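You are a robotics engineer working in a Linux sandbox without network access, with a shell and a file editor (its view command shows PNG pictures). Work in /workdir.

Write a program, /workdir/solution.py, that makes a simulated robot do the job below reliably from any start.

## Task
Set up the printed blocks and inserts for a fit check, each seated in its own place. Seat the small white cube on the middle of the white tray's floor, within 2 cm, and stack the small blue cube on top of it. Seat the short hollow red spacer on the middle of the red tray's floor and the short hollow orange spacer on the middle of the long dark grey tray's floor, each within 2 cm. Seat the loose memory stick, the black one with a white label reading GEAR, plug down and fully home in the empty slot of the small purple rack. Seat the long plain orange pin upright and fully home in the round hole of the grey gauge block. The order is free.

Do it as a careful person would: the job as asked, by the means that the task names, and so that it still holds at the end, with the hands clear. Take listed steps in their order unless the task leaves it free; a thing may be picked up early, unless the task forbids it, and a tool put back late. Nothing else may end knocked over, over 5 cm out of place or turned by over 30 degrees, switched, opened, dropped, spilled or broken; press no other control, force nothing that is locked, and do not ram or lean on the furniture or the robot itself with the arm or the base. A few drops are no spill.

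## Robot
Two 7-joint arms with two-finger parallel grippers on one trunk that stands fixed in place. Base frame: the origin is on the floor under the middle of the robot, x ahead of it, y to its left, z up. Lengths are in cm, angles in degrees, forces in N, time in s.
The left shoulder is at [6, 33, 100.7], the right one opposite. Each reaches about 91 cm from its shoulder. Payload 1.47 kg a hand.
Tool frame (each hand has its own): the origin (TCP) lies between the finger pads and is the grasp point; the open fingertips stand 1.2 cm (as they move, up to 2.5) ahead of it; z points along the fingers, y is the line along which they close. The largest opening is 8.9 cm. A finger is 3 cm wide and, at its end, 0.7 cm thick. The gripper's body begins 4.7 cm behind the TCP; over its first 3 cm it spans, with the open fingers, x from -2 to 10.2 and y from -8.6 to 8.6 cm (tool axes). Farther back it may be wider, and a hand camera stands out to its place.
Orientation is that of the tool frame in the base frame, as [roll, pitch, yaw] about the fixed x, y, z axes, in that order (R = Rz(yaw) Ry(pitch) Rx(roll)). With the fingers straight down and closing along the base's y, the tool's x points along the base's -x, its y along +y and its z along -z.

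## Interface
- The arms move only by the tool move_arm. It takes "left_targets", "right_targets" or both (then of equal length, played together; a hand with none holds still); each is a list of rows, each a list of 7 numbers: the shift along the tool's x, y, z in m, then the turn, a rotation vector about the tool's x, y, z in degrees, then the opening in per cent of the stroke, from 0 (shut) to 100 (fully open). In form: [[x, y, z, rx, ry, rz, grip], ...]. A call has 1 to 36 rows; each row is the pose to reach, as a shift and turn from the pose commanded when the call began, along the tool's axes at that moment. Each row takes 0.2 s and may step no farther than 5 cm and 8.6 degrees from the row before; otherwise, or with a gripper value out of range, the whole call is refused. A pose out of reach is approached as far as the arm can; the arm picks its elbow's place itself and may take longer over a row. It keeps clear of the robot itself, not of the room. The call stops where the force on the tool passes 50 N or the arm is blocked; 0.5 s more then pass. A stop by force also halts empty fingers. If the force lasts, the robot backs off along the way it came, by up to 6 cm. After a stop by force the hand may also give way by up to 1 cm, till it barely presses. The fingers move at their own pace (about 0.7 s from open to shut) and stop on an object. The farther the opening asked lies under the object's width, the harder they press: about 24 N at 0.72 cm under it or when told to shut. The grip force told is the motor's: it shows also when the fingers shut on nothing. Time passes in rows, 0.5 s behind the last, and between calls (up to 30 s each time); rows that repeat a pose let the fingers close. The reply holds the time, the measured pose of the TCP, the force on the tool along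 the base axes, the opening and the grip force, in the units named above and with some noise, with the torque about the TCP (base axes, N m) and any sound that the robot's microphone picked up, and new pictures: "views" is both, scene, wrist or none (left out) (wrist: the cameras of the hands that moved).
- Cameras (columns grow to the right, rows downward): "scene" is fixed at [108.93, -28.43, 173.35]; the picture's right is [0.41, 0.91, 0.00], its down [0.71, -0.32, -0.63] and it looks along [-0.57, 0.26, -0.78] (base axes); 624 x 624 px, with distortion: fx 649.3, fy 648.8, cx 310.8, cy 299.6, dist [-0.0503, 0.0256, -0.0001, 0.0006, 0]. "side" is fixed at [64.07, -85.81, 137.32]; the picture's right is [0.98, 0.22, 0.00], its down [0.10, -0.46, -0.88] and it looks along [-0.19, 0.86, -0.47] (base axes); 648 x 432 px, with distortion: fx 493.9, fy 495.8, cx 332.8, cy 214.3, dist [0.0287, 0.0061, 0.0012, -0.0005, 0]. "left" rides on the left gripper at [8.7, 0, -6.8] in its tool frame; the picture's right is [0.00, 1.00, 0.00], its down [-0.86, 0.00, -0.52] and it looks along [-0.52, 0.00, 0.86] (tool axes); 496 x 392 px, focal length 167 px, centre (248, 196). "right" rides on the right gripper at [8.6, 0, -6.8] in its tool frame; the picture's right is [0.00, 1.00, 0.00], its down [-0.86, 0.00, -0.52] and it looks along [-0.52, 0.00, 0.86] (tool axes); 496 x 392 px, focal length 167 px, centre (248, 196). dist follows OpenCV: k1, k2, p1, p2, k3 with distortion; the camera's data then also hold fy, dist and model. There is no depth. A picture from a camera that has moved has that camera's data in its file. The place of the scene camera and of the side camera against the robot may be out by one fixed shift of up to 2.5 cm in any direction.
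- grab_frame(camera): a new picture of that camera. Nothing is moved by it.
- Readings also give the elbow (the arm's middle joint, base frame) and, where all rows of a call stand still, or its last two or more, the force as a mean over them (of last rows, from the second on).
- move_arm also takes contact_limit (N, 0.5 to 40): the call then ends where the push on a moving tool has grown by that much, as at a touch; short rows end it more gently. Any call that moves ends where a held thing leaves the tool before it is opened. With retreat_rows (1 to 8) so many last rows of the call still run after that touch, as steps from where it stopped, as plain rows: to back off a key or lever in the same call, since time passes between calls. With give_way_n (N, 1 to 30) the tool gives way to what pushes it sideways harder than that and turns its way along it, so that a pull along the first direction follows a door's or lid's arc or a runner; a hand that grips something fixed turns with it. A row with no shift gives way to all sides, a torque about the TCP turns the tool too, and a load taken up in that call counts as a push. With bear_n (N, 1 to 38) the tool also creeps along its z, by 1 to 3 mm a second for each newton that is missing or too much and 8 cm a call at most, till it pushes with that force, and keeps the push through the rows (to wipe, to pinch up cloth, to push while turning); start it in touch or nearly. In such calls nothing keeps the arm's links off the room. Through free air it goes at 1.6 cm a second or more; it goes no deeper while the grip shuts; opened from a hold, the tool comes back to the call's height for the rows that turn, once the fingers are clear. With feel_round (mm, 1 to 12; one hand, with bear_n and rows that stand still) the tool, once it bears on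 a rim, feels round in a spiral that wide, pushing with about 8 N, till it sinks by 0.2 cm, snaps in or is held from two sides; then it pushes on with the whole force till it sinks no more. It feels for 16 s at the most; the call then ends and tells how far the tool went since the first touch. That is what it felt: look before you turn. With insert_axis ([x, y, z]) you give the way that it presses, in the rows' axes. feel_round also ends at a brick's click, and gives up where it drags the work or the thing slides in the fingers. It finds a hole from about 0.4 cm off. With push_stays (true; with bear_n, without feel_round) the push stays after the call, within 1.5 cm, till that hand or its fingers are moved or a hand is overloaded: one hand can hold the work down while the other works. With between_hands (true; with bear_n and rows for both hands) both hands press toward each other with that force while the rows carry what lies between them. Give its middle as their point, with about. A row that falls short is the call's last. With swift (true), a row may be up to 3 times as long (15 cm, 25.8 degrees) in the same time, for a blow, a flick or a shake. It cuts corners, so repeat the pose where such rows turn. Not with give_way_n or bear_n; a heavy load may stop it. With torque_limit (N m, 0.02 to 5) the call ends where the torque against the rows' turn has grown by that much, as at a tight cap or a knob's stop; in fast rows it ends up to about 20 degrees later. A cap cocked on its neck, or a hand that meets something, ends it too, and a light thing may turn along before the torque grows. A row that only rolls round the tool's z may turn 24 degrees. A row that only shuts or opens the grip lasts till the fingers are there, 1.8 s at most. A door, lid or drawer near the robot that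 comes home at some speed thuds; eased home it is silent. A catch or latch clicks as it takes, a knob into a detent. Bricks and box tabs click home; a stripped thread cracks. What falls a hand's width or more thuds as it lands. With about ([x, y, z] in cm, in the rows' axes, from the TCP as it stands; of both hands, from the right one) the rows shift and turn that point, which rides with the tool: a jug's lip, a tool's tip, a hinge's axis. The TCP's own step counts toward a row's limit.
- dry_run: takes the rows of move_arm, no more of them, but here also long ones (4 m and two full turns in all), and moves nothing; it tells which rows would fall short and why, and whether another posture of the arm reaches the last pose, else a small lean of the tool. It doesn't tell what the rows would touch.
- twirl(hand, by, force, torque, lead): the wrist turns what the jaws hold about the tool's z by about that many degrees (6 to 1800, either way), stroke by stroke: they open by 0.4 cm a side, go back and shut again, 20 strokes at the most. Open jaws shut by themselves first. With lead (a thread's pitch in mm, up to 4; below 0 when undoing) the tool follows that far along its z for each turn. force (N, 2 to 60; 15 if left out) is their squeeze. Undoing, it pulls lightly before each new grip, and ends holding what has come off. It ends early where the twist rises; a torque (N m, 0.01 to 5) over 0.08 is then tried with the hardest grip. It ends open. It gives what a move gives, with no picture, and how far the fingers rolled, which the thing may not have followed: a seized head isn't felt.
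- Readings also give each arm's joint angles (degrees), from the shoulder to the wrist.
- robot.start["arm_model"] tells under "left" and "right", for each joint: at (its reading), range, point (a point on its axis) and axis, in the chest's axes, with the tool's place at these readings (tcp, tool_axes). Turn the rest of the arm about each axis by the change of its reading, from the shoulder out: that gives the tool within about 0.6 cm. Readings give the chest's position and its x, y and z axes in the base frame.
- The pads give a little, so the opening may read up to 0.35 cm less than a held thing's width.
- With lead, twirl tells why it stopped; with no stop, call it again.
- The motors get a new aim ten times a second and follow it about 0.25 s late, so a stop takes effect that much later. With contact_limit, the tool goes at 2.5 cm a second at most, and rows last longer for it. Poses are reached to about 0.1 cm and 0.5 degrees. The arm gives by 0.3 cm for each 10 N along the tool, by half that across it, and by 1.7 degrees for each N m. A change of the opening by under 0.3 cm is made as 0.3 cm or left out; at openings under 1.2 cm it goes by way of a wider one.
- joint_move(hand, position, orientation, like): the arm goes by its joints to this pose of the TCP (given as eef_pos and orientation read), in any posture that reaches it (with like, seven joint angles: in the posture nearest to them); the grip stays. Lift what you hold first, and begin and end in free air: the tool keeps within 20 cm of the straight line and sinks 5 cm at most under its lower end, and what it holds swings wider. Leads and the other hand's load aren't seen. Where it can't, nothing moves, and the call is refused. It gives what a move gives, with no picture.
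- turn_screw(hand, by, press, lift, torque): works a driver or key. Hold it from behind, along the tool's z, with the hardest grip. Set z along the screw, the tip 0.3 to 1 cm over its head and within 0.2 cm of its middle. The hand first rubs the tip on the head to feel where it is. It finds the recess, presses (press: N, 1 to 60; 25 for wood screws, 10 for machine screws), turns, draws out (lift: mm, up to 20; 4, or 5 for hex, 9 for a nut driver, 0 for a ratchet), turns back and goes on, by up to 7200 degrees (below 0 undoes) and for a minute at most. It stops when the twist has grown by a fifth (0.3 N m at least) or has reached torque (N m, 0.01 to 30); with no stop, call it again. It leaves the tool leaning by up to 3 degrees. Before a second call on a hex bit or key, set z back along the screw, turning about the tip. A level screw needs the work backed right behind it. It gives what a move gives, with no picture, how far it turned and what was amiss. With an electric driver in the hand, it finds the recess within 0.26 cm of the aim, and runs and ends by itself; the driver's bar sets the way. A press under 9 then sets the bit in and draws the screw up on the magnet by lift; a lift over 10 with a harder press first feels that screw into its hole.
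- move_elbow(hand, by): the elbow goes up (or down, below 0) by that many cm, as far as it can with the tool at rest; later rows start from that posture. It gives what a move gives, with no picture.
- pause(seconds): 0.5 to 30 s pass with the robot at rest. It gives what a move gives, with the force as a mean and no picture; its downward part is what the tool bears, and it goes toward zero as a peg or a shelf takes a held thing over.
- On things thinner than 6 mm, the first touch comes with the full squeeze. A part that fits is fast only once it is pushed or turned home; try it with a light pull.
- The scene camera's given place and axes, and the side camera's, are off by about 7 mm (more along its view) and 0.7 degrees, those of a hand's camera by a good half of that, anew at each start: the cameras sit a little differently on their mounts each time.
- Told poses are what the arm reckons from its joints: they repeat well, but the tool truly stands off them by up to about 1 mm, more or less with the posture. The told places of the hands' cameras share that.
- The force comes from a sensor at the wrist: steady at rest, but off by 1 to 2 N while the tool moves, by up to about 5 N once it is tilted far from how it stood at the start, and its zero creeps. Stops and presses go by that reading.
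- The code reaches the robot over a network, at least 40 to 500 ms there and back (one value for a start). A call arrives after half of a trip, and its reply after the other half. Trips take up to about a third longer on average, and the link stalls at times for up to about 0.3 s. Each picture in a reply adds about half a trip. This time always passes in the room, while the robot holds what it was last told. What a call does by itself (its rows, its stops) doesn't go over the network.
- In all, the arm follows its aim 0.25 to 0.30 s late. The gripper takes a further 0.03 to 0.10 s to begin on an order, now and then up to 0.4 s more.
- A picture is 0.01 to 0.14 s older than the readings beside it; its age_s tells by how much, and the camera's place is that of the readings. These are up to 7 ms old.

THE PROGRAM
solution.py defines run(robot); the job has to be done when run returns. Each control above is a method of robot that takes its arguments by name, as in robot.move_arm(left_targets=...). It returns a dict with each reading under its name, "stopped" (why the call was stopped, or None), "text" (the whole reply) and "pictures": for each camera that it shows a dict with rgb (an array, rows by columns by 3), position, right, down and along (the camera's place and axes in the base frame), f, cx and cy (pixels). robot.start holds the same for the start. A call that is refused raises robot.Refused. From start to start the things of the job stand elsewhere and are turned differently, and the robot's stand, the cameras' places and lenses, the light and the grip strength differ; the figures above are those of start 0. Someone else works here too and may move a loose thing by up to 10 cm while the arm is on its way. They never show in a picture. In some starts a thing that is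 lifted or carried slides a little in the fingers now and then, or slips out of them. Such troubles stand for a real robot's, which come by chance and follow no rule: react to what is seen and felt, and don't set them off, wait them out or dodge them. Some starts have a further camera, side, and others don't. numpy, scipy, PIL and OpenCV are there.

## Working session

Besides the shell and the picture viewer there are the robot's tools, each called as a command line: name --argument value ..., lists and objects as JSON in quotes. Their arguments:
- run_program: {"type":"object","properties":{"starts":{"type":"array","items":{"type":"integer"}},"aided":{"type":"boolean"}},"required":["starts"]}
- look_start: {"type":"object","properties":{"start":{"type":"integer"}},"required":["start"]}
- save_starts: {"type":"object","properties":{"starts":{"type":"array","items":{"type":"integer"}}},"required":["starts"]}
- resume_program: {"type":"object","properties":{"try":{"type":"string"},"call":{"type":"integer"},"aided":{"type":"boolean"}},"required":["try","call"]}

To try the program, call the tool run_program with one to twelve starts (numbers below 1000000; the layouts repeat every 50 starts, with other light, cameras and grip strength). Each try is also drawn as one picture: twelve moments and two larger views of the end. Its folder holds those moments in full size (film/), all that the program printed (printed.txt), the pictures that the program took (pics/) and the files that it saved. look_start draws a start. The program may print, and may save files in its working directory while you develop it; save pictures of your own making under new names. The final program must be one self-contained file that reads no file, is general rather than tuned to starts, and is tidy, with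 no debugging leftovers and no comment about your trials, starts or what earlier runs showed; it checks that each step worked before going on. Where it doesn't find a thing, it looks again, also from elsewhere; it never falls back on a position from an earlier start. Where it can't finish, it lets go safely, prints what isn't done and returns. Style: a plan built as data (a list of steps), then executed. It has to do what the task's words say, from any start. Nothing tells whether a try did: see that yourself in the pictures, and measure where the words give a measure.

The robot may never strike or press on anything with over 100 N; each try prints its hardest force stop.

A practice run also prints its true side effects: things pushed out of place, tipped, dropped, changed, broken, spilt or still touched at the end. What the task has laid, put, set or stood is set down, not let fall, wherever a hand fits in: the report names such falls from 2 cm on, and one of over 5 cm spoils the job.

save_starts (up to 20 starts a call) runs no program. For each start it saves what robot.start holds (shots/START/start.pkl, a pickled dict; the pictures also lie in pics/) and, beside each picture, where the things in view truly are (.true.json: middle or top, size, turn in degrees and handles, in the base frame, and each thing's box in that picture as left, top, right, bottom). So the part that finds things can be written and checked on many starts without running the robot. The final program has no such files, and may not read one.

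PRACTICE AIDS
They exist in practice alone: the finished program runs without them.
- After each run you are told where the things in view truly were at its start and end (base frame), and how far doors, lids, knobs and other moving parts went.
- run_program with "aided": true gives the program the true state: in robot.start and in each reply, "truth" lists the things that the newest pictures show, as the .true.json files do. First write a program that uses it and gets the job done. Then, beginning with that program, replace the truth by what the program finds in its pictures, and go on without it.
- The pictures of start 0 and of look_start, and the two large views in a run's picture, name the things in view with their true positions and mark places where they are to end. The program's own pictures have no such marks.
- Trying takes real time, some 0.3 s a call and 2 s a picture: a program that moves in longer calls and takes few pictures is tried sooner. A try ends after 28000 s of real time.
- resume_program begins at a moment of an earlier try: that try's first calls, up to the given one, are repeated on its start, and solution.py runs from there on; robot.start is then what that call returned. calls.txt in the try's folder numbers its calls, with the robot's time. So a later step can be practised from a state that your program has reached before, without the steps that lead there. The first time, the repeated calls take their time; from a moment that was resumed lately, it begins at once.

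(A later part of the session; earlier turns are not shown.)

```bash
cd /workdir; wc -l parts/*.py; cat runs/008_start6/trace.txt | tail -60; cat runs/008_start6/printed.txt | tail -20
```

```text
  248 parts/a_geometry.py
  126 parts/b_arm.py
  169 parts/c_scene.py
   52 parts/c_truth.py
  364 parts/c_vision.py
  492 parts/d_job.py
 1451 total
73 update white cube 0.68/0.67 (73.07 -8.56 91.47 h15 l0) n=1
77 update blue cube 0.64/0.64 (59.72 -9.71 91.11 h-34 l0) n=7
80 lower right None
82 take blue cube right (59.33 -10.29 93.33 h56 l30) open 4.2
86 update white cube 0.94/0.94 (73.08 -8.56 91.46 h15 l0) n=2
87 bring (73.08 -8.56 93.46 h45 l0) hand (72.58 -9.06 95.68 h45 l30) bench 90.11
88 lower right 0.06
92 update blue cube 0.69/0.67 (73.08 -8.53 93.46 h45 l0) n=1
96 update red spacer 0.80/0.80 (54.62 -33.12 91.12 h14 l0) n=7
99 lower right None
101 take red spacer right (53.95 -32.92 93.33 h-16 l30) open 4.6
104 update red tray 0.89/0.89 (61.89 -46.59 91.87 h175 l0) n=4
106 bring (61.89 -46.59 91.47 h340 l0) hand (61.23 -46.35 93.68 h-20 l30) bench 90.12
107 lower right 0.03
111 update red spacer 0.72/0.71 (61.85 -46.58 91.47 h340 l0) n=1
117 update orange spacer 0.89/0.89 (51.81 -28.23 91.09 h11 l0) n=8
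120 lower left None
122 take orange spacer left (51.06 -27.73 93.27 h-34 l40) open 4.6
126 update dark tray 0.71/0.71 (63.26 30.08 91.36 h128 l0) n=7
128 bring (63.26 30.08 91.46 h323 l0) hand (62.54 30.62 93.64 h-37 l40) bench 90.11
129 lower left 0.01
133 update orange spacer 0.91/0.90 (63.24 30.17 91.46 h323 l0) n=1
137 update stick 0.83/0.83 (54.12 2.00 93.99 h-0 l90) n=6
140 lower left -0.35
143 take stick left (51.84 2.00 96.54 h-0 l50) open 4.0
148 update rack 0.54/0.54 (55.02 -20.02 90.70 h0 l0) n=8
149 bring (55.01 -18.32 93.00 h180 l0) hand (52.45 -18.33 95.28 h-180 l-40) bench 90.00
151 lower left -0.01
152 lower left None
156 update stick 0.11/0.45 (80.24 -11.19 93.39 h244 l90) n=1
156 route stick none
158 route stick none
158 Traceback (most recent call last):
  File "solution.py", line 1443, in run
    try: _run(_spy)
         ~~~~^^^^^^
  File "solution.py", line 1389, in run
    job.attempt(step)
    ~~~~~~~~~~~^^^^^^
  File "solution.py", line 1344, in attempt
    self.perform(step)
    ~~~~~~~~~~~~^^^^^^
  File "solution.py", line 1417, in g
    try: r=f(self,*a,**k)
           ~^^^^^^^^^^^^^
  File "solution.py", line 1329, in perform
    self.prepare(step.thing, goal)
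    ~~~~~~~~~~~~^^^^^^^^^^^^^^^^^^
  File "solution.py", line 1169, in prepare
    if there := self.relay(name, goal):
                ~~~~~~~~~~^^^^^^^^^^^^
  File "solution.py", line 1417, in g
    try: r=f(self,*a,**k)
           ~^^^^^^^^^^^^^
  File "solution.py", line 1143, in relay
    rests = [(0, 0)] * (0 in kind.leans) + [(heading, 90) for heading in (-30, 0, 30)] * start.lying
                                           ~~~~~~~~~~~~~~~~~~~~~~~~~~~~~~~~~~~~~~~~~~~~^~~~~~~~~~~~~
TypeError: can't multiply sequence by non-int of type 'numpy.bool'

158 cpu 23
  File "solution.py", line 1344, in attempt
    self.perform(step)
    ~~~~~~~~~~~~^^^^^^
  File "solution.py", line 1417, in g
    try: r=f(self,*a,**k)
           ~^^^^^^^^^^^^^
  File "solution.py", line 1329, in perform
    self.prepare(step.thing, goal)
    ~~~~~~~~~~~~^^^^^^^^^^^^^^^^^^
  File "solution.py", line 1169, in prepare
    if there := self.relay(name, goal):
                ~~~~~~~~~~^^^^^^^^^^^^
  File "solution.py", line 1417, in g
    try: r=f(self,*a,**k)
           ~^^^^^^^^^^^^^
  File "solution.py", line 1143, in relay
    rests = [(0, 0)] * (0 in kind.leans) + [(heading, 90) for heading in (-30, 0, 30)] * start.lying
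                                           ~~~~~~~~~~~~~~~~~~~~~~~~~~~~~~~~~~~~~~~~~~~~^~~~~~~~~~~~~
TypeError: can't multiply sequence by non-int of type 'numpy.bool'
```

```bash
cd /workdir; cat parts/a_geometry.py parts/b_arm.py
```

```text
"""Sets up the printed blocks and inserts for a fit check.

Lengths are in cm and angles in degrees. Places are in the base frame unless a name says otherwise.
"""
from contextlib import suppress
from dataclasses import dataclass, replace
from functools import cache, cached_property
from typing import Callable

import cv2
import numpy as np
from scipy.spatial.transform import Rotation


class Mishap(Exception):
    """Something did not go as planned, and the step has to be begun again."""


# ------------------------------------------------------------------------------------------ poses

def wrap(angle, period=360):
    return (angle + period / 2) % period - period / 2


def level(heading):
    """The level unit vector with this heading."""
    return np.array([np.cos(np.radians(heading)), np.sin(np.radians(heading)), 0.0])


@dataclass(frozen=True, eq=False)
class Pose:
    """Where a thing or a hand is. Its own y axis is always level.

    At lean 0 its z axis points up and its x axis along the heading. Leaning swings its foot (a hand's
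    fingers) toward the heading, so at lean 90 it lies flat. A hand's camera is on its +x side.
    """
    at: np.ndarray
    heading: float = 0.0
    lean: float = 0.0

    @cached_property
    def axes(self):
        ahead, side, up = level(self.heading), level(self.heading + 90), np.array([0.0, 0.0, 1.0])
        cos, sin = np.cos(np.radians(self.lean)), np.sin(np.radians(self.lean))
        return np.column_stack([cos * ahead + sin * up, side, cos * up - sin * ahead])

    @property
    def lying(self):
        return abs(self.lean) > 45

    def place(self, points):
        """Takes points from this pose's own axes into the base frame."""
        return self.at + np.asarray(points, float) @ self.axes.T

    def local(self, points):
        return (np.asarray(points, float) - self.at) @ self.axes

    def moved(self, shift):
        return replace(self, at=self.at + shift)

    def raised(self, height):
        return self.moved([0, 0, height])

    def way_to(self, other, step, turn):
        """Evenly spaced poses up to the other one, at most step and turn apart."""
        shift, swing, tip = other.at - self.at, other.heading - self.heading, other.lean - self.lean
        count = max(1, int(np.ceil(max(np.linalg.norm(shift) / step, np.hypot(swing, tip) / turn))))
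        return [Pose(self.at + t * shift, self.heading + t * swing, self.lean + t * tip)
                for t in np.arange(1, count + 1) / count]

    def carried(self, hold):
        """The pose of a thing that this hand has in that hold (its pose in the hand's own axes)."""
        return Pose(self.place(hold.at), self.heading, self.lean + hold.lean)

    def carrier(self, hold):
        """The pose of the hand that has this thing in that hold."""
        hand = replace(self, lean=self.lean - hold.lean)
        return hand.moved(-hand.axes @ hold.at)


# ----------------------------------------------------------------------------------------- things

def outline(length, width, radius=0.0, corner_points=5):
    """The corners, anticlockwise, of a rectangle whose corners are rounded with this radius."""
    turns = np.linspace(0, 90, corner_points) if radius else [0]
    signs = [(1, 1), (-1, 1), (-1, -1), (1, -1)]
    return np.array([np.multiply(sign, [length / 2 - radius, width / 2 - radius]) + radius * level(90 * k + turn)[:2]
                     for k, sign in enumerate(signs) for turn in turns])


def circle(diameter):
    return np.array([diameter / 2 * level(turn)[:2] for turn in range(0, 360, 15)])


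@dataclass(frozen=True, eq=False)
class Prism:
    """A convex part of a thing, in the thing's own axes."""
    ring: np.ndarray
    bottom: float
    top: float
    colour: str
    hollow: np.ndarray = None       # the ring of a hole or a tray's inside
    floor: float = None             # how high a tray's inside lies

    @cached_property
    def corners(self):
        return np.array([[x, y, z] for z in (self.bottom, self.top) for x, y in self.ring])


@dataclass(frozen=True, eq=False)
class Kind:
    """The make of a thing. Its own origin is its middle, and its z axis points up when it stands."""
    size: tuple
    parts: tuple
    period: float                   # it looks the same after a turn by this much; 0 if it is round
    leans: tuple = (0,)             # the ways it can rest
    bare: float = None              # how much of its foot the fingers leave free; None if it is not to be lifted

    def half_height(self, lean):
        return self.size[2 if abs(lean) < 45 else 0] / 2

    @cached_property
    def corners(self):
        return np.vstack([part.corners for part in self.parts])


def cube(colour):
    return Kind((2, 2, 2), (Prism(outline(2, 2), -1, 1, colour),), period=90, bare=0.3)


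def rod(colour, height, bare, hollow=None):
    part = Prism(circle(2.4), -height / 2, height / 2, colour, hollow)
    return Kind((2.4, 2.4, height), (part,), period=0, leans=(0, 90), bare=bare)


def tray(colour, width, length, height):
    inside = outline(width - 1.4, length - 1.4, 1.2)
    part = Prism(outline(width, length, 1.9), -height / 2, height / 2, colour, inside, TRAY_FLOOR - height / 2)
    return Kind((width, length, height), (part,), period=180)


TRAY_FLOOR = 0.35
SLOT = np.array([0, 1.7])           # the rack's empty slot; the other stick stands opposite
KINDS = {
    "white tray": tray("white", 16.85, 24.85, 3.0),
    "red tray": tray("red", 13.85, 15.85, 3.5),
    "dark tray": tray("dark", 14.85, 34.85, 2.5),
    "gauge": Kind((6, 7, 3.5), (Prism(outline(6, 7), -1.75, 1.75, "grey", circle(2.5)),), period=180),
    "rack": Kind((3.2, 6.4, 1.4), (Prism(outline(3.2, 6.4), -0.7, 0.7, "purple", outline(0.7, 1.5) + SLOT),
                                   Prism(outline(0.8, 1.8) - SLOT, 0.9, 4.9, "white")), period=360),
    "pin": rod("orange", 6, bare=3.5),
    "stick": Kind((0.8, 1.8, 5.2), (Prism(outline(0.8, 1.8), -1.4, 2.6, "black"),
                                    Prism(outline(0.45, 1.2), -2.6, -1.4, "steel")), period=180, leans=(90,), bare=2.0),
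    "white cube": cube("white"),
    "blue cube": cube("blue"),
    "red spacer": rod("red", 2, bare=0.3, hollow=circle(1.0)),
    "orange spacer": rod("orange", 2, bare=0.3, hollow=circle(1.0)),
}


# -------------------------------------------------------------------------- the hand and its room

OPEN = 8.88
FINGER_TIP = 2.5                    # how far the tips stand ahead of the TCP unless they are wide open
FINGER_HALF_WIDTH = 1.5
CAMERA = np.array([8.7, 0, 6.8])    # in the hand's own axes


def hand_boxes(opening):
    """Boxes round the hand, as low and high corners in its own axes."""
    gap = opening / 2
    tip = -np.interp(opening, [4.5, OPEN], [FINGER_TIP, 1.2])
    finger = [((-1.5, gap, tip), (1.5, gap + 0.7, tip + 1.3)),
              ((-1.5, gap, tip + 1.3), (1.5, gap + 1.0, tip + 3.6)),
              ((-1.7, gap, tip + 3.6), (1.7, gap + 2.6, 3.5)),
              ((-2.0, 1.0, 3.5), (2.0, gap + 4.5, 8.5))]
    mirrored = [((x0, -y1, z0), (x1, -y0, z1)) for (x0, y0, z0), (x1, y1, z1) in finger]
    body = [((-2.7, -5.5, 4.4), (2.7, 5.5, 8.0)), ((-4.1, -5.5, 8.0), (4.1, 5.5, 28.0)),
            ((-6.2, -1.9, 7.8), (-3.5, 1.9, 12.3)), ((7.3, -1.8, 6.0), (11.6, 1.8, 10.0)),
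            ((3.7, -1.8, 8.0), (9.5, 1.8, 12.8))]
    return np.array(finger + mirrored + body)


def skin(low, high, spacing):
    """Points all over the faces of a box."""
    ticks = [np.linspace(a, b, 1 + int(np.ceil((b - a) / spacing))) for a, b in zip(low, high)]
    points = np.stack(np.meshgrid(*ticks), -1).reshape(-1, 3)
    return points[((points == low) | (points == high)).any(1)]


@cache
def hand_points(opening):
    return np.vstack([skin(low, high, 0.5 if low[2] < 0 else 1.2) for low, high in hand_boxes(opening)])


CELL = 0.2                          # the maps of the bench have cells of this size
MAP_ORIGIN = np.array([15.0, -85.0])
MAP_SHAPE = (450, 850)


def cells(points):
    index = np.clip(np.rint((points[..., :2] - MAP_ORIGIN) / CELL).astype(int), 0, np.subtract(MAP_SHAPE, 1))
    return index[..., 0], index[..., 1]


def fill(picture, points, value):
    """Sets the cells of a map that lie under a convex body."""
    hull = cv2.convexHull(np.float32((points[:, :2] - MAP_ORIGIN)[:, ::-1] / CELL))
    cv2.fillConvexPoly(picture, np.int32(np.rint(hull * 16)), float(value), shift=4)


def height_map(ground, poses):
    """The ground with these things standing on it."""
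    heights = ground.copy()
    for name, pose in poses.items():
        for part in KINDS[name].parts:
            own, corners = np.zeros_like(heights), pose.place(part.corners)
            fill(own, corners, corners[:, 2].max())
            if part.floor is not None:
                floor = pose.place([[x, y, part.floor] for x, y in part.hollow - 0.6 * np.sign(part.hollow)])
                fill(own, floor, floor[0, 2])
            np.maximum(heights, own, out=heights)
    return heights


def disc(radius):
    return cv2.getStructuringElement(cv2.MORPH_ELLIPSE, (2 * round(radius / CELL) + 1,) * 2)


class Terrain:
    """Tells how much room there is round points above a height map."""
    MARGINS = (2.0, 1.0, 0.6, 0.2)

    def __init__(self, heights):
        self.heights = heights
        self.widened = [cv2.dilate(heights, disc(margin)) for margin in self.MARGINS]

    def room(self, points):
        """How far the points could be moved sideways without touching; 0 if they are not clear."""
        under = cells(points)
        return next((margin for margin, heights in zip(self.MARGINS, self.widened)
                     if (points[:, 2] > heights[under]).all()), 0)

    def lift_needed(self, points):
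        """How far the points have to go up to be well clear of everything."""
        return (self.widened[0][cells(points)] + 1.5 - points[:, 2]).max()


# ------------------------------------------------------------------------------------------- arms

class Arm:
    """One arm. Every move is laid out from the measured pose, and checked."""
    FLIP = np.diag([1.0, -1.0, -1.0])       # from a hand's own axes to the tool's
    MOST_ROWS = 36
    WRIST_BACK, WRIST_ASIDE, STRETCH = 24.7, 7.6, 63.0

    def __init__(self, robot, hand):
        self.robot, self.hand, self.reading = robot, hand, robot.start
        self.shoulder = np.add(robot.start["chest position"],
                               robot.start["arm_model"][hand]["point"][0] @ np.array(robot.start["chest axes"]))
        self.side = np.sign(self.shoulder[1])
        camera = robot.start["pictures"][hand]
        self.mount = np.array([camera[key] for key in ("right", "down", "along")]) @ (camera["position"] - self.read("eef_pos"))
        self.mount_error = np.zeros(6)      # the camera's true shift and turn against its told place, in its own axes
        self.opening, self.easy_posture = OPEN, None
        self.heading = self.bearing(self.read("eef_pos"))
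        self.heading = self.pose.heading

    def read(self, what):
        return np.array(self.reading[f"{self.hand}_{what}"], float)

    @property
    def tool_axes(self):
        return Rotation.from_euler("xyz", self.read("orientation"), degrees=True).as_matrix()

    @property
    def pose(self):
        _, side, up = (self.tool_axes @ self.FLIP).T
        heading = self.heading + wrap(np.degrees(np.arctan2(-side[0], side[1])) - self.heading)
        return Pose(self.read("eef_pos"), heading, np.degrees(np.arctan2(-up @ level(heading), up[2])))

    def bearing(self, at):
        return np.degrees(np.arctan2(at[1] - self.shoulder[1], at[0] - self.shoulder[0]))

    def unwound(self, pose):
        """The same pose, with the heading that the wrist reaches without a full turn."""
        bearing = self.bearing(pose.at)
        return replace(pose, heading=bearing + wrap(pose.heading - bearing))

    def strain(self, pose):
        """How awkward a pose is for this arm; infinite if it is out of reach."""
        x, y, z = pose.local(self.shoulder)
        stretch = np.hypot(np.hypot(x, y) - self.WRIST_ASIDE, z - self.WRIST_BACK)
        if stretch > self.STRETCH:
            return np.inf
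        twist = wrap(pose.heading - self.bearing(pose.at))
        return (twist / 70) ** 2 + (max(stretch - 55, 0) / 4) ** 2 + (max(25 - stretch, 0) / 4) ** 2

    def rows(self, poses):
        at, axes = self.read("eef_pos"), self.tool_axes
        turns = Rotation.from_matrix([axes.T @ pose.axes @ self.FLIP for pose in poses]).as_rotvec(degrees=True)
        return [[*map(float, (pose.at - at) @ axes / 100), *map(float, turn), self.grip_percent]
                for pose, turn in zip(poses, turns)]

    @property
    def grip_percent(self):
        return float(100 * self.opening / OPEN)

    def can_follow(self, stops):
        stops = [self.pose, *stops]
        poses = [pose for a, b in zip(stops, stops[1:]) for pose in a.way_to(b, 25, 40)]
        try:
            reply = self.robot.dry_run(**{f"{self.hand}_targets": self.rows(poses[:self.MOST_ROWS])})
        except self.robot.Refused:
            return False
        return not any("fall short" in key for key in reply)

    def send(self, rows, **options):
        try:
            self.reading = self.robot.move_arm(**{f"{self.hand}_targets": rows}, **options)
        except self.robot.Refused as refusal:
            raise Mishap(f"a move was refused: {refusal}") from None
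        self.heading = self.pose.heading
        return self.reading["stopped"]

    def follow(self, poses, **options):
        """Goes through the poses; returns why it stopped early, or None."""
        for first in range(0, len(poses), self.MOST_ROWS):
            batch = poses[first:first + self.MOST_ROWS]
            self.heading = (self.heading + batch[-1].heading) / 2
            if stopped := self.send(self.rows(batch), **options):
                return stopped
        if len(self.pose.way_to(poses[-1], 1, 3)) > 1:
            raise Mishap(f"the {self.hand} hand fell short of its pose")
        return None

    def move(self, pose, step=3.0):
        if stopped := self.follow(self.pose.way_to(pose, step, 7)):
            raise Mishap(stopped)

    def rise(self, height):
        self.move(self.pose.raised(height), step=1.0)

    def lower(self, pose, past=0.0, slow=1.0, force=3.5):
        """Goes down to a pose and so far past it, slowly at the end; returns how high over it a touch came, or None."""
        near = pose.raised(min(slow, self.pose.at[2] - pose.at[2]))
        stopped = self.follow(self.pose.way_to(near, 0.5, 3) + near.way_to(pose.raised(-past), 0.08, 3), contact_limit=force)
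        return self.pose.at[2] - pose.at[2] if stopped else None

    def stand(self, rows=1, **options):
        return self.send([[0.0] * 6 + [self.grip_percent]] * rows, **options)

    def grip(self, opening):
        self.opening = opening
        self.stand()

    def holds(self, name):
        return self.opening == 0 and abs(self.read("grip_width") - KINDS[name].size[1] + 0.1) < 0.35

    def look(self):
        self.stand(views="wrist")
        return View(self)

    def untangle(self):
        """At rest in free air: goes back to the posture that the arm had there the first time, if it has drifted."""
        angles = self.read("joint angles")
        if self.easy_posture is None:
            self.easy_posture = angles
        if np.abs(angles - self.easy_posture).max() > 35:
            with suppress(self.robot.Refused):
                self.reading = self.robot.joint_move(hand=self.hand, position=self.read("eef_pos").tolist(), like=self.easy_posture.tolist(),
                                                     orientation=self.read("orientation").tolist())
```

```bash
cd /workdir; cat parts/c_vision.py parts/c_scene.py
```

```text
# --------------------------------------------------------------------------------------- pictures

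# Colours against the bench's, as ranges of lightness, chroma (both logarithmic) and hue.
COLOURS = {
    "bench": ((-0.45, 0.12), (0, 0.03), None),
    "white": ((0.12, 1), (0, 0.2), None),
    "steel": ((-0.3, 1), (0, 0.2), None),
    "grey": ((-0.45, 0), (0.1, 0.2), None),
    "dark": ((-1.2, -0.45), (0, 0.2), None),
    "black": ((-4, -0.4), (0, 0.2), None),
    "hole": ((-4, -0.7), (0, 3), None),
    "red": ((-1.2, 0.3), (0.45, 3), (-8, 10)),
    "orange": ((-0.7, 0.5), (0.4, 3), (19, 38)),
    "blue": ((-0.8, 0.6), (0.45, 3), (-172, -150)),
    "purple": ((-1.4, -0.1), (0.3, 0.7), (-58, -22)),
}
DIRECTIONS = 8                      # edges are sorted into so many directions


@dataclass(frozen=True)
class Edges:
    """Points along the edges of a thing, in its own axes."""
    points: np.ndarray
    tangents: np.ndarray
    normals: np.ndarray             # of the two faces that meet at each point
    smooth: np.ndarray              # the side of a round part, which is an edge only in outline
    part: np.ndarray

    def showing(self, eye):
        """Which points face an eye that is given in the thing's own axes."""
        facing = np.einsum("nfk,...k->...nf", self.normals, eye) > np.einsum("nfk,nk->nf", self.normals, self.points)
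        return facing.any(-1) & ~(self.smooth & facing.all(-1))


@cache
def edges_of(name, spacing=None):
    kind, found, up = KINDS[name], [], np.array([0.0, 0.0, 1.0])
    spacing = spacing or max(0.3, max(kind.size) / 30)
    for index, part in enumerate(kind.parts):
        for ring in [part.ring] + [part.hollow] * (part.hollow is not None):
            tops = np.column_stack([ring, np.full(len(ring), part.top)])
            sides = np.cross(np.roll(tops, -1, 0) - tops, up)
            sides /= np.linalg.norm(sides, axis=1, keepdims=True)
            drop = (part.bottom - part.top) * up
            for k, (a, b) in enumerate(zip(tops, np.roll(tops, -1, 0))):
                lines = [(a, b, (up, sides[k] if ring is part.ring else up), False)]
                if ring is part.ring and part.floor is None:
                    lines += [(a + drop, b + drop, (-up, sides[k]), False), (a, a + drop, (sides[k - 1], sides[k]), len(ring) > 4)]
                for first, last, normals, smooth in lines:
                    length = np.linalg.norm(last - first)
                    count = max(round(length / spacing), k % max(1, round(spacing / length)) == 0)
                    found += [(first + (last - first) * (t + 0.5) / count, (last - first) / length, normals, smooth, index)
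                              for t in range(count)]
    return Edges(*map(np.array, zip(*found)))


@cache
def patches_of(name, lying):
    """Points on the upper side of each part of a resting thing, with the part's colour."""
    patches = []
    for part in KINDS[name].parts:
        (x0, y0, z0), (x1, y1, z1) = part.corners.min(0), part.corners.max(0)
        if lying:
            aside = 0.75 * y1 if len(part.ring) == 4 else 0
            points = [[x1, y, z0 + t * (z1 - z0)] for y in {-aside, aside} for t in (0.15, 0.5, 0.85)]
        else:
            middle, ring = part.ring.mean(0), part.ring[::len(part.ring) // 4]
            points = [[*(middle + 0.65 * (corner - middle)), part.top if part.floor is None else part.floor] for corner in ring]
            if part.hollow is not None and part.floor is None:
                patches.append((np.array([[*part.hollow.mean(0), part.top]]), "hole"))
        patches.append((np.array(points), part.colour))
    return patches


def blocked(pose, boxes, points, eye):
    """Which points are hidden from the eye by boxes that are given in a pose's own axes."""
    start = pose.local(points)
    way = pose.local(eye) - start + 1e-9
    hidden = np.zeros(points.shape[:-1], bool)
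    for low, high in boxes:
        a, b = (low - start) / way, (high - start) / way
        hidden |= np.minimum(a, b).max(-1).clip(0.01) < np.maximum(a, b).min(-1).clip(None, 1)
    return hidden


def bounds(part, margin):
    return part.corners.min(0) - [margin, margin, 0], part.corners.max(0) + [margin, margin, 0]


def within(values, limits, softness):
    return np.clip(1 - np.maximum(limits[0] - values, values - limits[1]) / softness, 0, 1)


class View:
    """A picture from a hand's camera."""

    def __init__(self, arm):
        picture = arm.reading["pictures"][arm.hand]
        self.arm, self.hand, self.opening = arm, arm.pose, float(arm.read("grip_width"))
        self.told_axes = np.array([picture[key] for key in ("right", "down", "along")], float)
        self.told_at = self.hand.at + arm.mount @ self.told_axes
        self.focal, self.centre = picture["f"], np.array([picture["cx"], picture["cy"]]) - 0.5
        self.slack = np.zeros(3)    # how far the hand truly stood off its reading
        self.rgb = cv2.GaussianBlur(np.float32(picture["rgb"]), (0, 0), 0.6)
        self.bench_colour, self.maps = np.full(3, 170.0), {}
        self.open_to_sight = np.zeros(self.rgb.shape[:2], np.uint8)
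        self.open_to_sight[4:-4, 4:-4] = 1
        margin = 0.1 if arm.mount_error.any() else 0.7
        for low, high in hand_boxes(self.opening)[:9]:
            self.paint(self.open_to_sight, self.hand.place(skin(low - margin, high + margin, 3)), 0)

    @property
    def at(self):
        return self.told_at + self.arm.mount_error[:3] @ self.told_axes + self.slack

    @property
    def axes(self):
        return cv2.Rodrigues(self.arm.mount_error[3:])[0].T @ self.told_axes

    def project(self, points):
        local = (points - self.at) @ self.axes.T
        return np.where(local[..., 2:] > 0.1, self.centre + self.focal * local[..., :2] / np.maximum(local[..., 2:], 0.1), -1e4)

    def nearness(self, points):
        return (25 / np.linalg.norm(points - self.at, axis=-1)) ** 3

    def paint(self, picture, points, value):
        """Sets the pixels that a convex body covers."""
        pixels = self.project(points)
        if len(pixels := pixels[pixels[:, 0] > -1e4]):
            cv2.fillConvexPoly(picture, cv2.convexHull(np.int32(np.rint(pixels))), value)

    def index(self, pixels):
        columns, rows = np.moveaxis(np.rint(pixels).astype(int), -1, 0)
        return rows.clip(0, self.rgb.shape[0] - 1), columns.clip(0, self.rgb.shape[1] - 1)

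    def shows(self, points):
        """Which points are inside the picture and not behind the hand."""
        return self.open_to_sight[self.index(self.project(points))] > 0

    def balance(self, bench_points):
        """Takes the colour at these points as the bench's."""
        bench_points = bench_points[self.shows(bench_points)]
        if len(bench_points) > 20:
            self.bench_colour, self.maps = np.median(self.rgb[self.index(self.project(bench_points))], axis=0), {}

    def colour_map(self, colour):
        """How well each pixel matches a colour, from 0 to 1."""
        if colour not in self.maps:
            red, green, blue = np.moveaxis(np.log((self.rgb + 10) / np.float32(self.bench_colour + 10)), -1, 0)
            a, b = red - (green + blue) / 2, 0.866 * (green - blue)
            lightness, chroma, hue = COLOURS[colour]
            match = within(np.maximum(np.maximum(red, green), blue), lightness, 0.25) * within(np.hypot(a, b), chroma, 0.08)
            self.maps[colour] = match * within(np.degrees(np.arctan2(b, a)), hue, 8) if hue else match
        return self.maps[colour]

    def edge_map(self, tolerance):
        """For each direction and pixel, how clear an edge there is within so many pixels, from 0 to 1."""
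        if tolerance not in self.maps:
            across, down = (cv2.Sobel(self.rgb, -1, *order, scale=1 / 8 / self.bench_colour.mean()) for order in ((1, 0), (0, 1)))
            slopes = np.array([np.linalg.norm(across * np.cos(angle) + down * np.sin(angle), axis=2)
                               for angle in np.float32(np.arange(DIRECTIONS) * np.pi / DIRECTIONS)])
            aligned = slopes * (slopes > 0.85 * slopes.max(0))
            kernel = cv2.getStructuringElement(cv2.MORPH_ELLIPSE, (2 * tolerance + 1,) * 2)
            self.maps[tolerance] = np.array([cv2.dilate(slope ** 2 / (slope ** 2 + 0.04 ** 2), kernel) for slope in aligned])
        return self.maps[tolerance]

    def colour_evidence(self, name, lying, ats, axes):
        """For many poses of a thing at once: the summed colour matches, and how many points showed."""
        total = count = 0
        for points, colour in patches_of(name, lying):
            where = self.index(self.project(ats[:, None] + points @ axes.transpose(0, 2, 1)))
            total = total + (self.colour_map(colour)[where] * self.open_to_sight[where]).sum(1)
            count = count + self.open_to_sight[where].sum(1)
        return np.array([total, count]) * self.nearness(ats)

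    def edge_evidence(self, edges, ats, axes, tolerance):
        """For many poses of a thing at once: the summed edge matches, and how many points showed."""
        points = ats[:, None] + edges.points @ axes.transpose(0, 2, 1)
        pixels = self.project(points)
        along = self.project(points + 0.1 * edges.tangents @ axes.transpose(0, 2, 1)) - pixels
        direction = np.rint(np.arctan2(along[..., 0], -along[..., 1]) * DIRECTIONS / np.pi).astype(int) % DIRECTIONS
        where = self.index(pixels)
        seen = edges.showing(np.einsum("nk,nkj->nj", self.at - ats, axes)) * self.open_to_sight[where]
        return np.array([(self.edge_map(tolerance)[(direction, *where)] * seen).sum(1), seen.sum(1)]) * self.nearness(ats)

    def unhidden(self, name, points, others):
        seen = self.shows(points)
        for other, there in others.items():
            if other != name:
                seen &= ~blocked(there, [bounds(part, 0.15) for part in KINDS[other].parts if part.floor is None], points, self.at)
        return seen

    def sight(self, name, pose, others, reach):
        """Looks for the true edges of a thing, up to so many pixels to both sides of where the pose has them."""
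        edges = edges_of(name)
        points, facing = pose.place(edges.points), edges.showing(pose.local(self.at))
        seen = facing & self.unhidden(name, points, others)
        for index, part in enumerate(KINDS[name].parts):
            seen &= (edges.part == index) | ~blocked(pose, [bounds(part, 0.05)], points, self.at)
        pixels = self.project(points)
        along = self.project(points + 0.1 * edges.tangents @ pose.axes.T) - pixels
        length = np.linalg.norm(along, axis=1)
        seen &= length > 0.02 * self.focal / np.linalg.norm(pose.at - self.at)
        if seen.sum() < max(10, 0.25 * facing.sum()):
            return None
        pixels, along = pixels[seen], along[seen] / length[seen, None]
        normals, offsets = along[:, ::-1] * [1, -1], np.arange(-reach - 1, reach + 1.1, 0.5)
        lines = pixels[:, None] + offsets[:, None] * normals[:, None]
        left, centre, right = (cv2.remap(self.rgb, np.float32(lines + side * along[:, None]), None, cv2.INTER_LINEAR) / self.bench_colour.mean()
                               for side in (-1, 0, 1))
        profile = (left + centre + right) / 3
        slope = np.linalg.norm(profile[:, 2:] - profile[:, :-2], axis=2)
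        before, middle, after, offsets = slope[:, :-2], slope[:, 1:-1], slope[:, 2:], offsets[2:-2]
        askew = np.linalg.norm(right - left, axis=2)[:, 2:-2]
        strength = middle ** 2 / (middle ** 2 + askew ** 2 + 0.04 ** 2) * (middle >= before) * (middle > after)
        best = np.arange(len(pixels)), (np.sqrt(middle) * strength * np.exp(-0.5 * (offsets / reach) ** 2)).argmax(1)
        fine = 0.25 * (after - before)[best] / np.maximum((2 * middle - before - after)[best], 1e-6)
        found = pixels + (offsets[best[1]] + fine.clip(-0.5, 0.5))[:, None] * normals
        return Sighting(self, edges.points[seen], found, normals, strength[best])


@dataclass(frozen=True)
class Sighting:
    """The edges of a thing as one view shows them."""
    view: View
    points: np.ndarray
    pixels: np.ndarray
    normals: np.ndarray
    strength: np.ndarray

    def misfit(self, pose):
        return ((self.view.project(pose.place(self.points)) - self.pixels) * self.normals).sum(1)

    def agreement(self, pose):
        return self.strength * np.exp(-0.5 * self.misfit(pose) ** 2)

    def linearised(self, pose, spread):
        """The weighted misfits, and how they grow with a shift and turn of the thing and of the camera."""
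        view, points = self.view, pose.place(self.points)
        local = (points - view.at) @ view.axes.T
        depth = np.maximum(local[:, 2:], 0.1)
        slope = view.focal / depth * np.hstack([self.normals, -(self.normals * local[:, :2]).sum(1, keepdims=True) / depth])
        in_base, misfit = slope @ view.axes, self.misfit(pose)
        weight = self.strength / np.sqrt(1 + (misfit / spread) ** 2)
        by_thing = np.hstack([in_base, np.cross(points - pose.at, in_base)])
        by_camera = -np.hstack([slope, np.cross(local, slope)])
        return misfit * weight, by_thing * weight[:, None], by_camera * weight[:, None]


# ---------------------------------------------------------------------------------- finding things

def fitted(name, pose, views, others, doubt):
    """Draws a pose onto the edges in the views; returns it with the sightings.

    The doubt is how far it may be off ahead, sideways, upward, in heading and in lean.
    """
    ahead, side, up, none = level(pose.heading), level(pose.heading + 90), np.array([0, 0, 1.0]), np.zeros(3)
    degree, turns = np.radians(1), KINDS[name].period or pose.lying
    ways = np.array([[*ahead, *none], [*side, *none], [*up, *none], [*none, *(up * degree * bool(turns))], [*none, *(-side * degree)]]).T * doubt
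    start, change, sightings = pose, np.zeros(5), []
    for reach in (4, 3, 2, 1.5, 1.5):
        sightings = [sighting for view in views if (sighting := view.sight(name, pose, others, reach))]
        for _ in range(2):
            normal, pull = np.eye(5), change.copy()
            for sighting in sightings:
                misfit, by_thing, _ = sighting.linearised(pose, reach / 3)
                normal += (by_thing @ ways).T @ (by_thing @ ways)
                pull += (by_thing @ ways).T @ misfit
            change = change - np.linalg.solve(normal, pull)
            pose = Pose(start.at + (ways @ change)[:3], start.heading + change[3] * doubt[3], start.lean + change[4] * doubt[4])
    return pose, sightings


def likeness(name, pose, sightings, others):
    """How well the edges and colours that show bear out a pose, from 0 to 1. Near views count most."""
    scores, weights = [], []
    for sighting in sightings:
        view, matches = sighting.view, []
        for points, colour in patches_of(name, pose.lying):
            points = pose.place(points)
            if len(points := points[view.unhidden(name, points, others)]):
                matches.append(view.colour_map(colour)[view.index(view.project(points))].mean())
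        scores.append(sighting.agreement(pose).mean() * np.mean(matches or [0.7]))
        weights.append(len(sighting.points) * view.nearness(pose.at))
    return np.average(scores, weights=weights) if sightings else 0


def candidates(name, views, spots, count=8):
    """The poses in which a thing could be resting on one of these spots, best first."""
    kind, found = KINDS[name], []
    tolerance = 1 if max(kind.size) < 10 else 2
    for lean in kind.leans:
        period = (360 if kind.period else 180) if lean else kind.period
        headings = np.arange(0, period or 1, np.clip(70 / max(kind.size), 3, 15))
        turns = np.array([Pose(None, heading, lean).axes for heading in headings])
        ats = spots + [0, 0, kind.half_height(lean)]
        near = np.zeros(len(ats), bool)
        for view in views:
            where = view.index(view.project(ats + [0, 0, kind.half_height(lean)]))
            near |= cv2.dilate(view.colour_map(kind.parts[0].colour), np.ones((13, 13)))[where] * view.open_to_sight[where] > 0.7
        which, turn = (grid.ravel() for grid in np.meshgrid(np.flatnonzero(near), np.arange(len(headings))))
        colour = np.zeros(len(which))
        for batch in np.array_split(np.arange(len(which)), 1 + len(which) // 50000):
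            total, seen = sum(view.colour_evidence(name, bool(lean), ats[which[batch]], turns[turn[batch]]) for view in views)
            colour[batch] = total / (seen + 0.3)
        keep = np.argsort(-colour)[:min(30000, np.sum(colour > 0.35))]
        for spacing, most in ((max(kind.size) / 1.5, 2000), (max(kind.size) / 8, 300)):
            total, seen = sum(view.edge_evidence(edges_of(name, spacing), ats[which[keep]], turns[turn[keep]], tolerance) for view in views)
            score = colour[keep] * total / (seen + 1.5)
            keep, score = keep[np.argsort(-score)[:most]], -np.sort(-score)[:most]
        found += [(value, Pose(ats[which[k]], headings[turn[k]], lean)) for value, k in zip(score, keep)]
    distinct = []
    for _, pose in sorted(found, key=lambda entry: -entry[0]):
        if len(distinct) < count and not any(alike(kind, pose, other, 0.9, 25) for other in distinct):
            distinct.append(pose)
    return distinct


def alike(kind, pose, other, distance, angle):
    period = (360 if kind.period else 180) if pose.lying else kind.period
    return (np.linalg.norm(pose.at - other.at) < distance and abs(pose.lean - other.lean) < angle
            and (period == 0 or abs(wrap(pose.heading - other.heading, period)) < angle))


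@dataclass(eq=False)
class Track:
    """A thing for as long as it rests in one place."""
    name: str
    pose: Pose
    sightings: list


def adjust(tracks, arms, spread):
    """One step toward the poses, camera mounts and bench height that fit all sightings; returns the bench's rise."""
    views = list({sighting.view: None for track in tracks for sighting in track.sightings})
    doubts = {"bench": [3.0]}
    doubts.update({arm: [0.4] * 3 + [0.008] * 3 for arm in arms})
    doubts.update({view: [0.04] * 3 for view in views})
    doubts.update({track: [3.0, 3.0, 0.5] for track in tracks})
    ends = np.cumsum([len(doubt) for doubt in doubts.values()])
    columns = {key: np.arange(end - len(doubt), end) for (key, doubt), end in zip(doubts.items(), ends)}
    stiffness = np.concatenate(list(doubts.values())) ** -2.0
    normal, pull = np.diag(stiffness), np.zeros(len(stiffness))
    for key, value in [(arm, arm.mount_error) for arm in arms] + [(view, view.slack) for view in views]:
        pull[columns[key]] = value * stiffness[columns[key]]
    for track in tracks:
        for sighting in track.sightings:
            misfit, by_thing, by_camera = sighting.linearised(track.pose, spread)
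            used = np.concatenate([columns[key] for key in (track, "bench", sighting.view.arm, sighting.view)])
            slopes = np.hstack([by_thing[:, [0, 1, 5, 2]], by_camera, -by_thing[:, :3]])
            normal[np.ix_(used, used)] += slopes.T @ slopes
            pull[used] += slopes.T @ misfit
    change = -np.linalg.solve(normal, pull)
    for arm in arms:
        arm.mount_error = arm.mount_error + change[columns[arm]]
    for view in views:
        view.slack = view.slack + change[columns[view]]
    for track in tracks:
        x, y, turn = change[columns[track]]
        track.pose = Pose(track.pose.at + [x, y, change[0]], track.pose.heading + np.degrees(turn), track.pose.lean)
    return change[0]


def grid(step, low=(22, -66), high=(92, 66)):
    """Points all over the part of the bench that the arms may reach, at height 0."""
    x, y = np.meshgrid(np.arange(low[0], high[0], step), np.arange(low[1], high[1], step))
    return np.column_stack([x.ravel(), y.ravel(), np.zeros(x.size)])


RESTING = np.array([1.0, 1.0, 0, 15, 0])    # the doubts of a resting thing's pose
HELD = np.array([0.2, 0.1, 0.2, 0, 3])      # and of a held one's
CONVINCING = 0.45                           # the likeness from which a thing counts as seen


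class Scene:
    """What is known of the bench and the things on it."""

    def __init__(self, arms, views):
        self.arms, self.tracks, self.past = arms, {}, []
        self.last = {}              # where each thing that is not tracked now was last, or should be
        self.clutter, self.top = np.zeros(MAP_SHAPE, np.float32), np.ones(MAP_SHAPE, np.uint8)
        self.bare = grid(1.5, (35, -45), (70, 45))
        self.bench = min(np.arange(70.0, 105), key=lambda height: self.disagreement(views, height))

    def disagreement(self, views, height):
        """How differently the views show a level plane."""
        points = self.bare + [0, 0, height]
        points = points[np.all([view.shows(points) for view in views], axis=0)]
        shades = np.array([np.log(view.rgb[view.index(view.project(points))] + 30) for view in views])
        return (shades - np.median(shades, axis=1, keepdims=True)).std(0).mean() if len(points) > 100 else np.inf

    @property
    def poses(self):
        return {name: track.pose for name, track in self.tracks.items()}

    def heights(self, without=()):
        return height_map(self.clutter + np.float32(self.bench), {name: pose for name, pose in self.poses.items() if name not in without})

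    def terrain(self, without=()):
        return Terrain(self.heights(without))

    def balance(self, views):
        points = self.bare[self.heights()[cells(self.bare)] < self.bench + 0.1] + [0, 0, self.bench]
        for view in views:
            view.balance(points)

    def settle(self, spreads=(0.6, 0.6)):
        for spread in spreads:
            self.bench += adjust([*self.tracks.values(), *self.past], self.arms, spread)

    def best(self, name, poses, views, others):
        """Of these guesses, the one that the views bear out best, as its likeness and a new track."""
        fits = [fitted(name, pose, views, others, RESTING) for pose in poses]
        return max(((likeness(name, pose, sightings, others), Track(name, pose, sightings)) for pose, sightings in fits),
                   key=lambda entry: entry[0], default=(0, None))

    def spots(self, name):
        """Where a thing could rest: on the bench, and if it is loose also on a flat thing."""
        points = grid(0.4 if max(KINDS[name].size) < 10 else 1.0) + [0, 0, self.bench]
        if KINDS[name].bare is None:
            return points
        bases = {other: pose for other, pose in self.poses.items() if other != name and KINDS[other].period and not pose.lying}
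        points[:, 2] = height_map(np.full(MAP_SHAPE, self.bench, np.float32), bases)[cells(points)]
        others = height_map(np.where(self.clutter > 15, 1000, np.float32(self.bench)), {other: pose for other, pose in self.poses.items() if other != name})
        under = cells(points)
        flat = (cv2.dilate(others, disc(0.4))[under] < points[:, 2] + 0.1) & (cv2.erode(others, disc(0.4))[under] > points[:, 2] - 0.1)
        return points[flat & (self.top[under] > 0)]

    def search(self, name, views, others):
        return self.best(name, candidates(name, views, self.spots(name)), views, others)

    def calibrate(self, views):
        """Finds roughly how the cameras sit, from things that each view shows plainly by itself."""
        self.balance(views)
        for name in ("blue cube", "rack", "gauge"):
            kind = KINDS[name]
            tracks = [track for score, track in (self.search(name, [view], {}) for view in views) if score > CONVINCING]
            groups = [[other for other in tracks if alike(kind, track.pose, other.pose, 3.5, 15)] for track in tracks]
            if len(group := max(groups, key=len, default=[])) > 1:
                first = group[0].pose
                turned = [replace(track.pose, heading=first.heading + wrap(track.pose.heading - first.heading, kind.period)) for track in group]
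                sightings = [track.sightings[0].view.sight(name, pose, {}, 1.5) for track, pose in zip(group, turned)]
                self.tracks[name] = Track(name, first, [sighting for sighting in sightings if sighting])
        self.settle((20, 5, 2, 1, 0.6))
        self.tracks = {}

    def discover(self, names, views):
        """Looks for things all over the views, and fits everything together anew."""
        for name in names:
            score, track = self.search(name, views, self.poses)
            if score > CONVINCING:
                self.tracks[name] = track
        for reach in (3, 2, 1.5):
            for name, track in self.tracks.items():
                track.sightings = [sighting for view in views if (sighting := view.sight(name, track.pose, self.poses, reach))]
            self.settle((reach / 3,) * 2)
        self.balance(views)
        self.map_clutter(views)

    def forget(self, name):
        if track := self.tracks.pop(name, None):
            self.past.append(track)
            self.last[name] = track.pose

    def update(self, name, views, load=None):
        """Checks a thing against new views; if it is not where it was, finds it there or forgets it."""
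        others, old = {**self.poses, **(load or {})}, self.tracks.get(name)
        expected = old.pose if old else self.last.get(name)
        score, track = self.best(name, [expected] if expected else [], views, others)
        if old and not track.sightings:
            return
        rival_score, rival = self.search(name, views, others)
        if rival_score > max(score + 0.08, CONVINCING):
            score, track = rival_score, rival
        if score < CONVINCING * (0.6 if track and expected and alike(KINDS[name], track.pose, expected, 0.4, 8) else 1):
            self.forget(name)
        elif old and max(np.abs(sighting.misfit(old.pose)).mean() for sighting in track.sightings) < 2:
            old.sightings += track.sightings
        else:
            self.forget(name)
            self.tracks[name] = track
        self.settle()

    def hold_seen(self, name, hold, view):
        """The hold as the hand's camera shows it, which differs from the known one if the thing has slid."""
        known = view.hand.carried(hold)
        guesses = [known.moved(view.hand.axes @ [x, 0, z]) for x, z in ((0, 0), (0, -0.6), (-0.6, 0), (0.6, 0), (0, -1.2))]
        fits = [fitted(name, guess, [view], {}, HELD) for guess in guesses]
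        scores = [sightings[0].agreement(pose).mean() - 0.1 * np.linalg.norm(pose.at - known.at) if sightings else 0 for pose, sightings in fits]
        pose, sightings = fits[np.argmax(scores)]
        if max(scores) < 0.3 or np.abs(sightings[0].misfit(known) - sightings[0].misfit(pose)).mean() < 1.2:
            return hold
        return Pose(view.hand.local(pose.at) * [1, 0, 1], 0, pose.lean - view.hand.lean)

    def free_spots(self, name):
        """Roomy spots on the bare bench between the arms, best first."""
        free = np.uint8((self.heights(without=[name]) < self.bench + 0.1) & (self.top > 0))
        room = CELL * cv2.distanceTransform(free, cv2.DIST_L2, 5)[cells(self.bare)]
        costs = np.hypot(self.bare[:, 0] - 46, self.bare[:, 1]) / 10 + 25 / room.clip(0.1, 8)
        spots = []
        for index in np.argsort(costs):
            if room[index] > 4 and len(spots) < 4 and all(np.linalg.norm(self.bare[index] - spot) > 5 for spot in spots):
                spots.append(self.bare[index])
        return [spot + [0, 0, self.bench] for spot in spots]

    def map_clutter(self, views):
        """Finds the bare bench, and how high at most anything unknown stands on it."""
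        masks = []
        for view in views:
            mask = np.uint8(view.colour_map("bench") > 0.5)
            known = np.zeros_like(mask)
            for name, pose in self.poses.items():
                view.paint(known, pose.place(KINDS[name].corners), 1)
            masks.append((cv2.morphologyEx(mask, cv2.MORPH_OPEN, np.ones((3, 3))) | cv2.dilate(known, np.ones((5, 5)))) & view.open_to_sight)
        points = np.dstack([*(np.indices(MAP_SHAPE) * CELL + MAP_ORIGIN[:, None, None]), np.zeros(MAP_SHAPE)])[2::5, 2::5]

        def seen_through(height):
            return np.any([mask[view.index(view.project(points + [0, 0, self.bench + height]))] for view, mask in zip(views, masks)], axis=0)

        empty = seen_through(0)
        _, labels, stats, _ = cv2.connectedComponentsWithStats(cv2.morphologyEx(np.uint8(empty), cv2.MORPH_OPEN, np.ones((5, 5))))
        bare = np.uint8(labels == 1 + stats[1:, cv2.CC_STAT_AREA].argmax())
        top = cv2.dilate(cv2.morphologyEx(bare, cv2.MORPH_CLOSE, np.ones((7, 7))), np.ones((3, 3)))
        solid = ~empty & (np.cumsum(bare, axis=0) > 0)
        heights = np.zeros(bare.shape, np.float32)
        for height in (1, 2, 4, 6, 8, 11, 14, 18, 24, 30):
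            heights[solid] = height
            solid &= ~seen_through(height)
        self.clutter, self.top = (np.repeat(np.repeat(coarse, 5, 0), 5, 1) for coarse in (heights, top))
        self.bare = points[cv2.erode(bare, np.ones((3, 3))) > 0]
```

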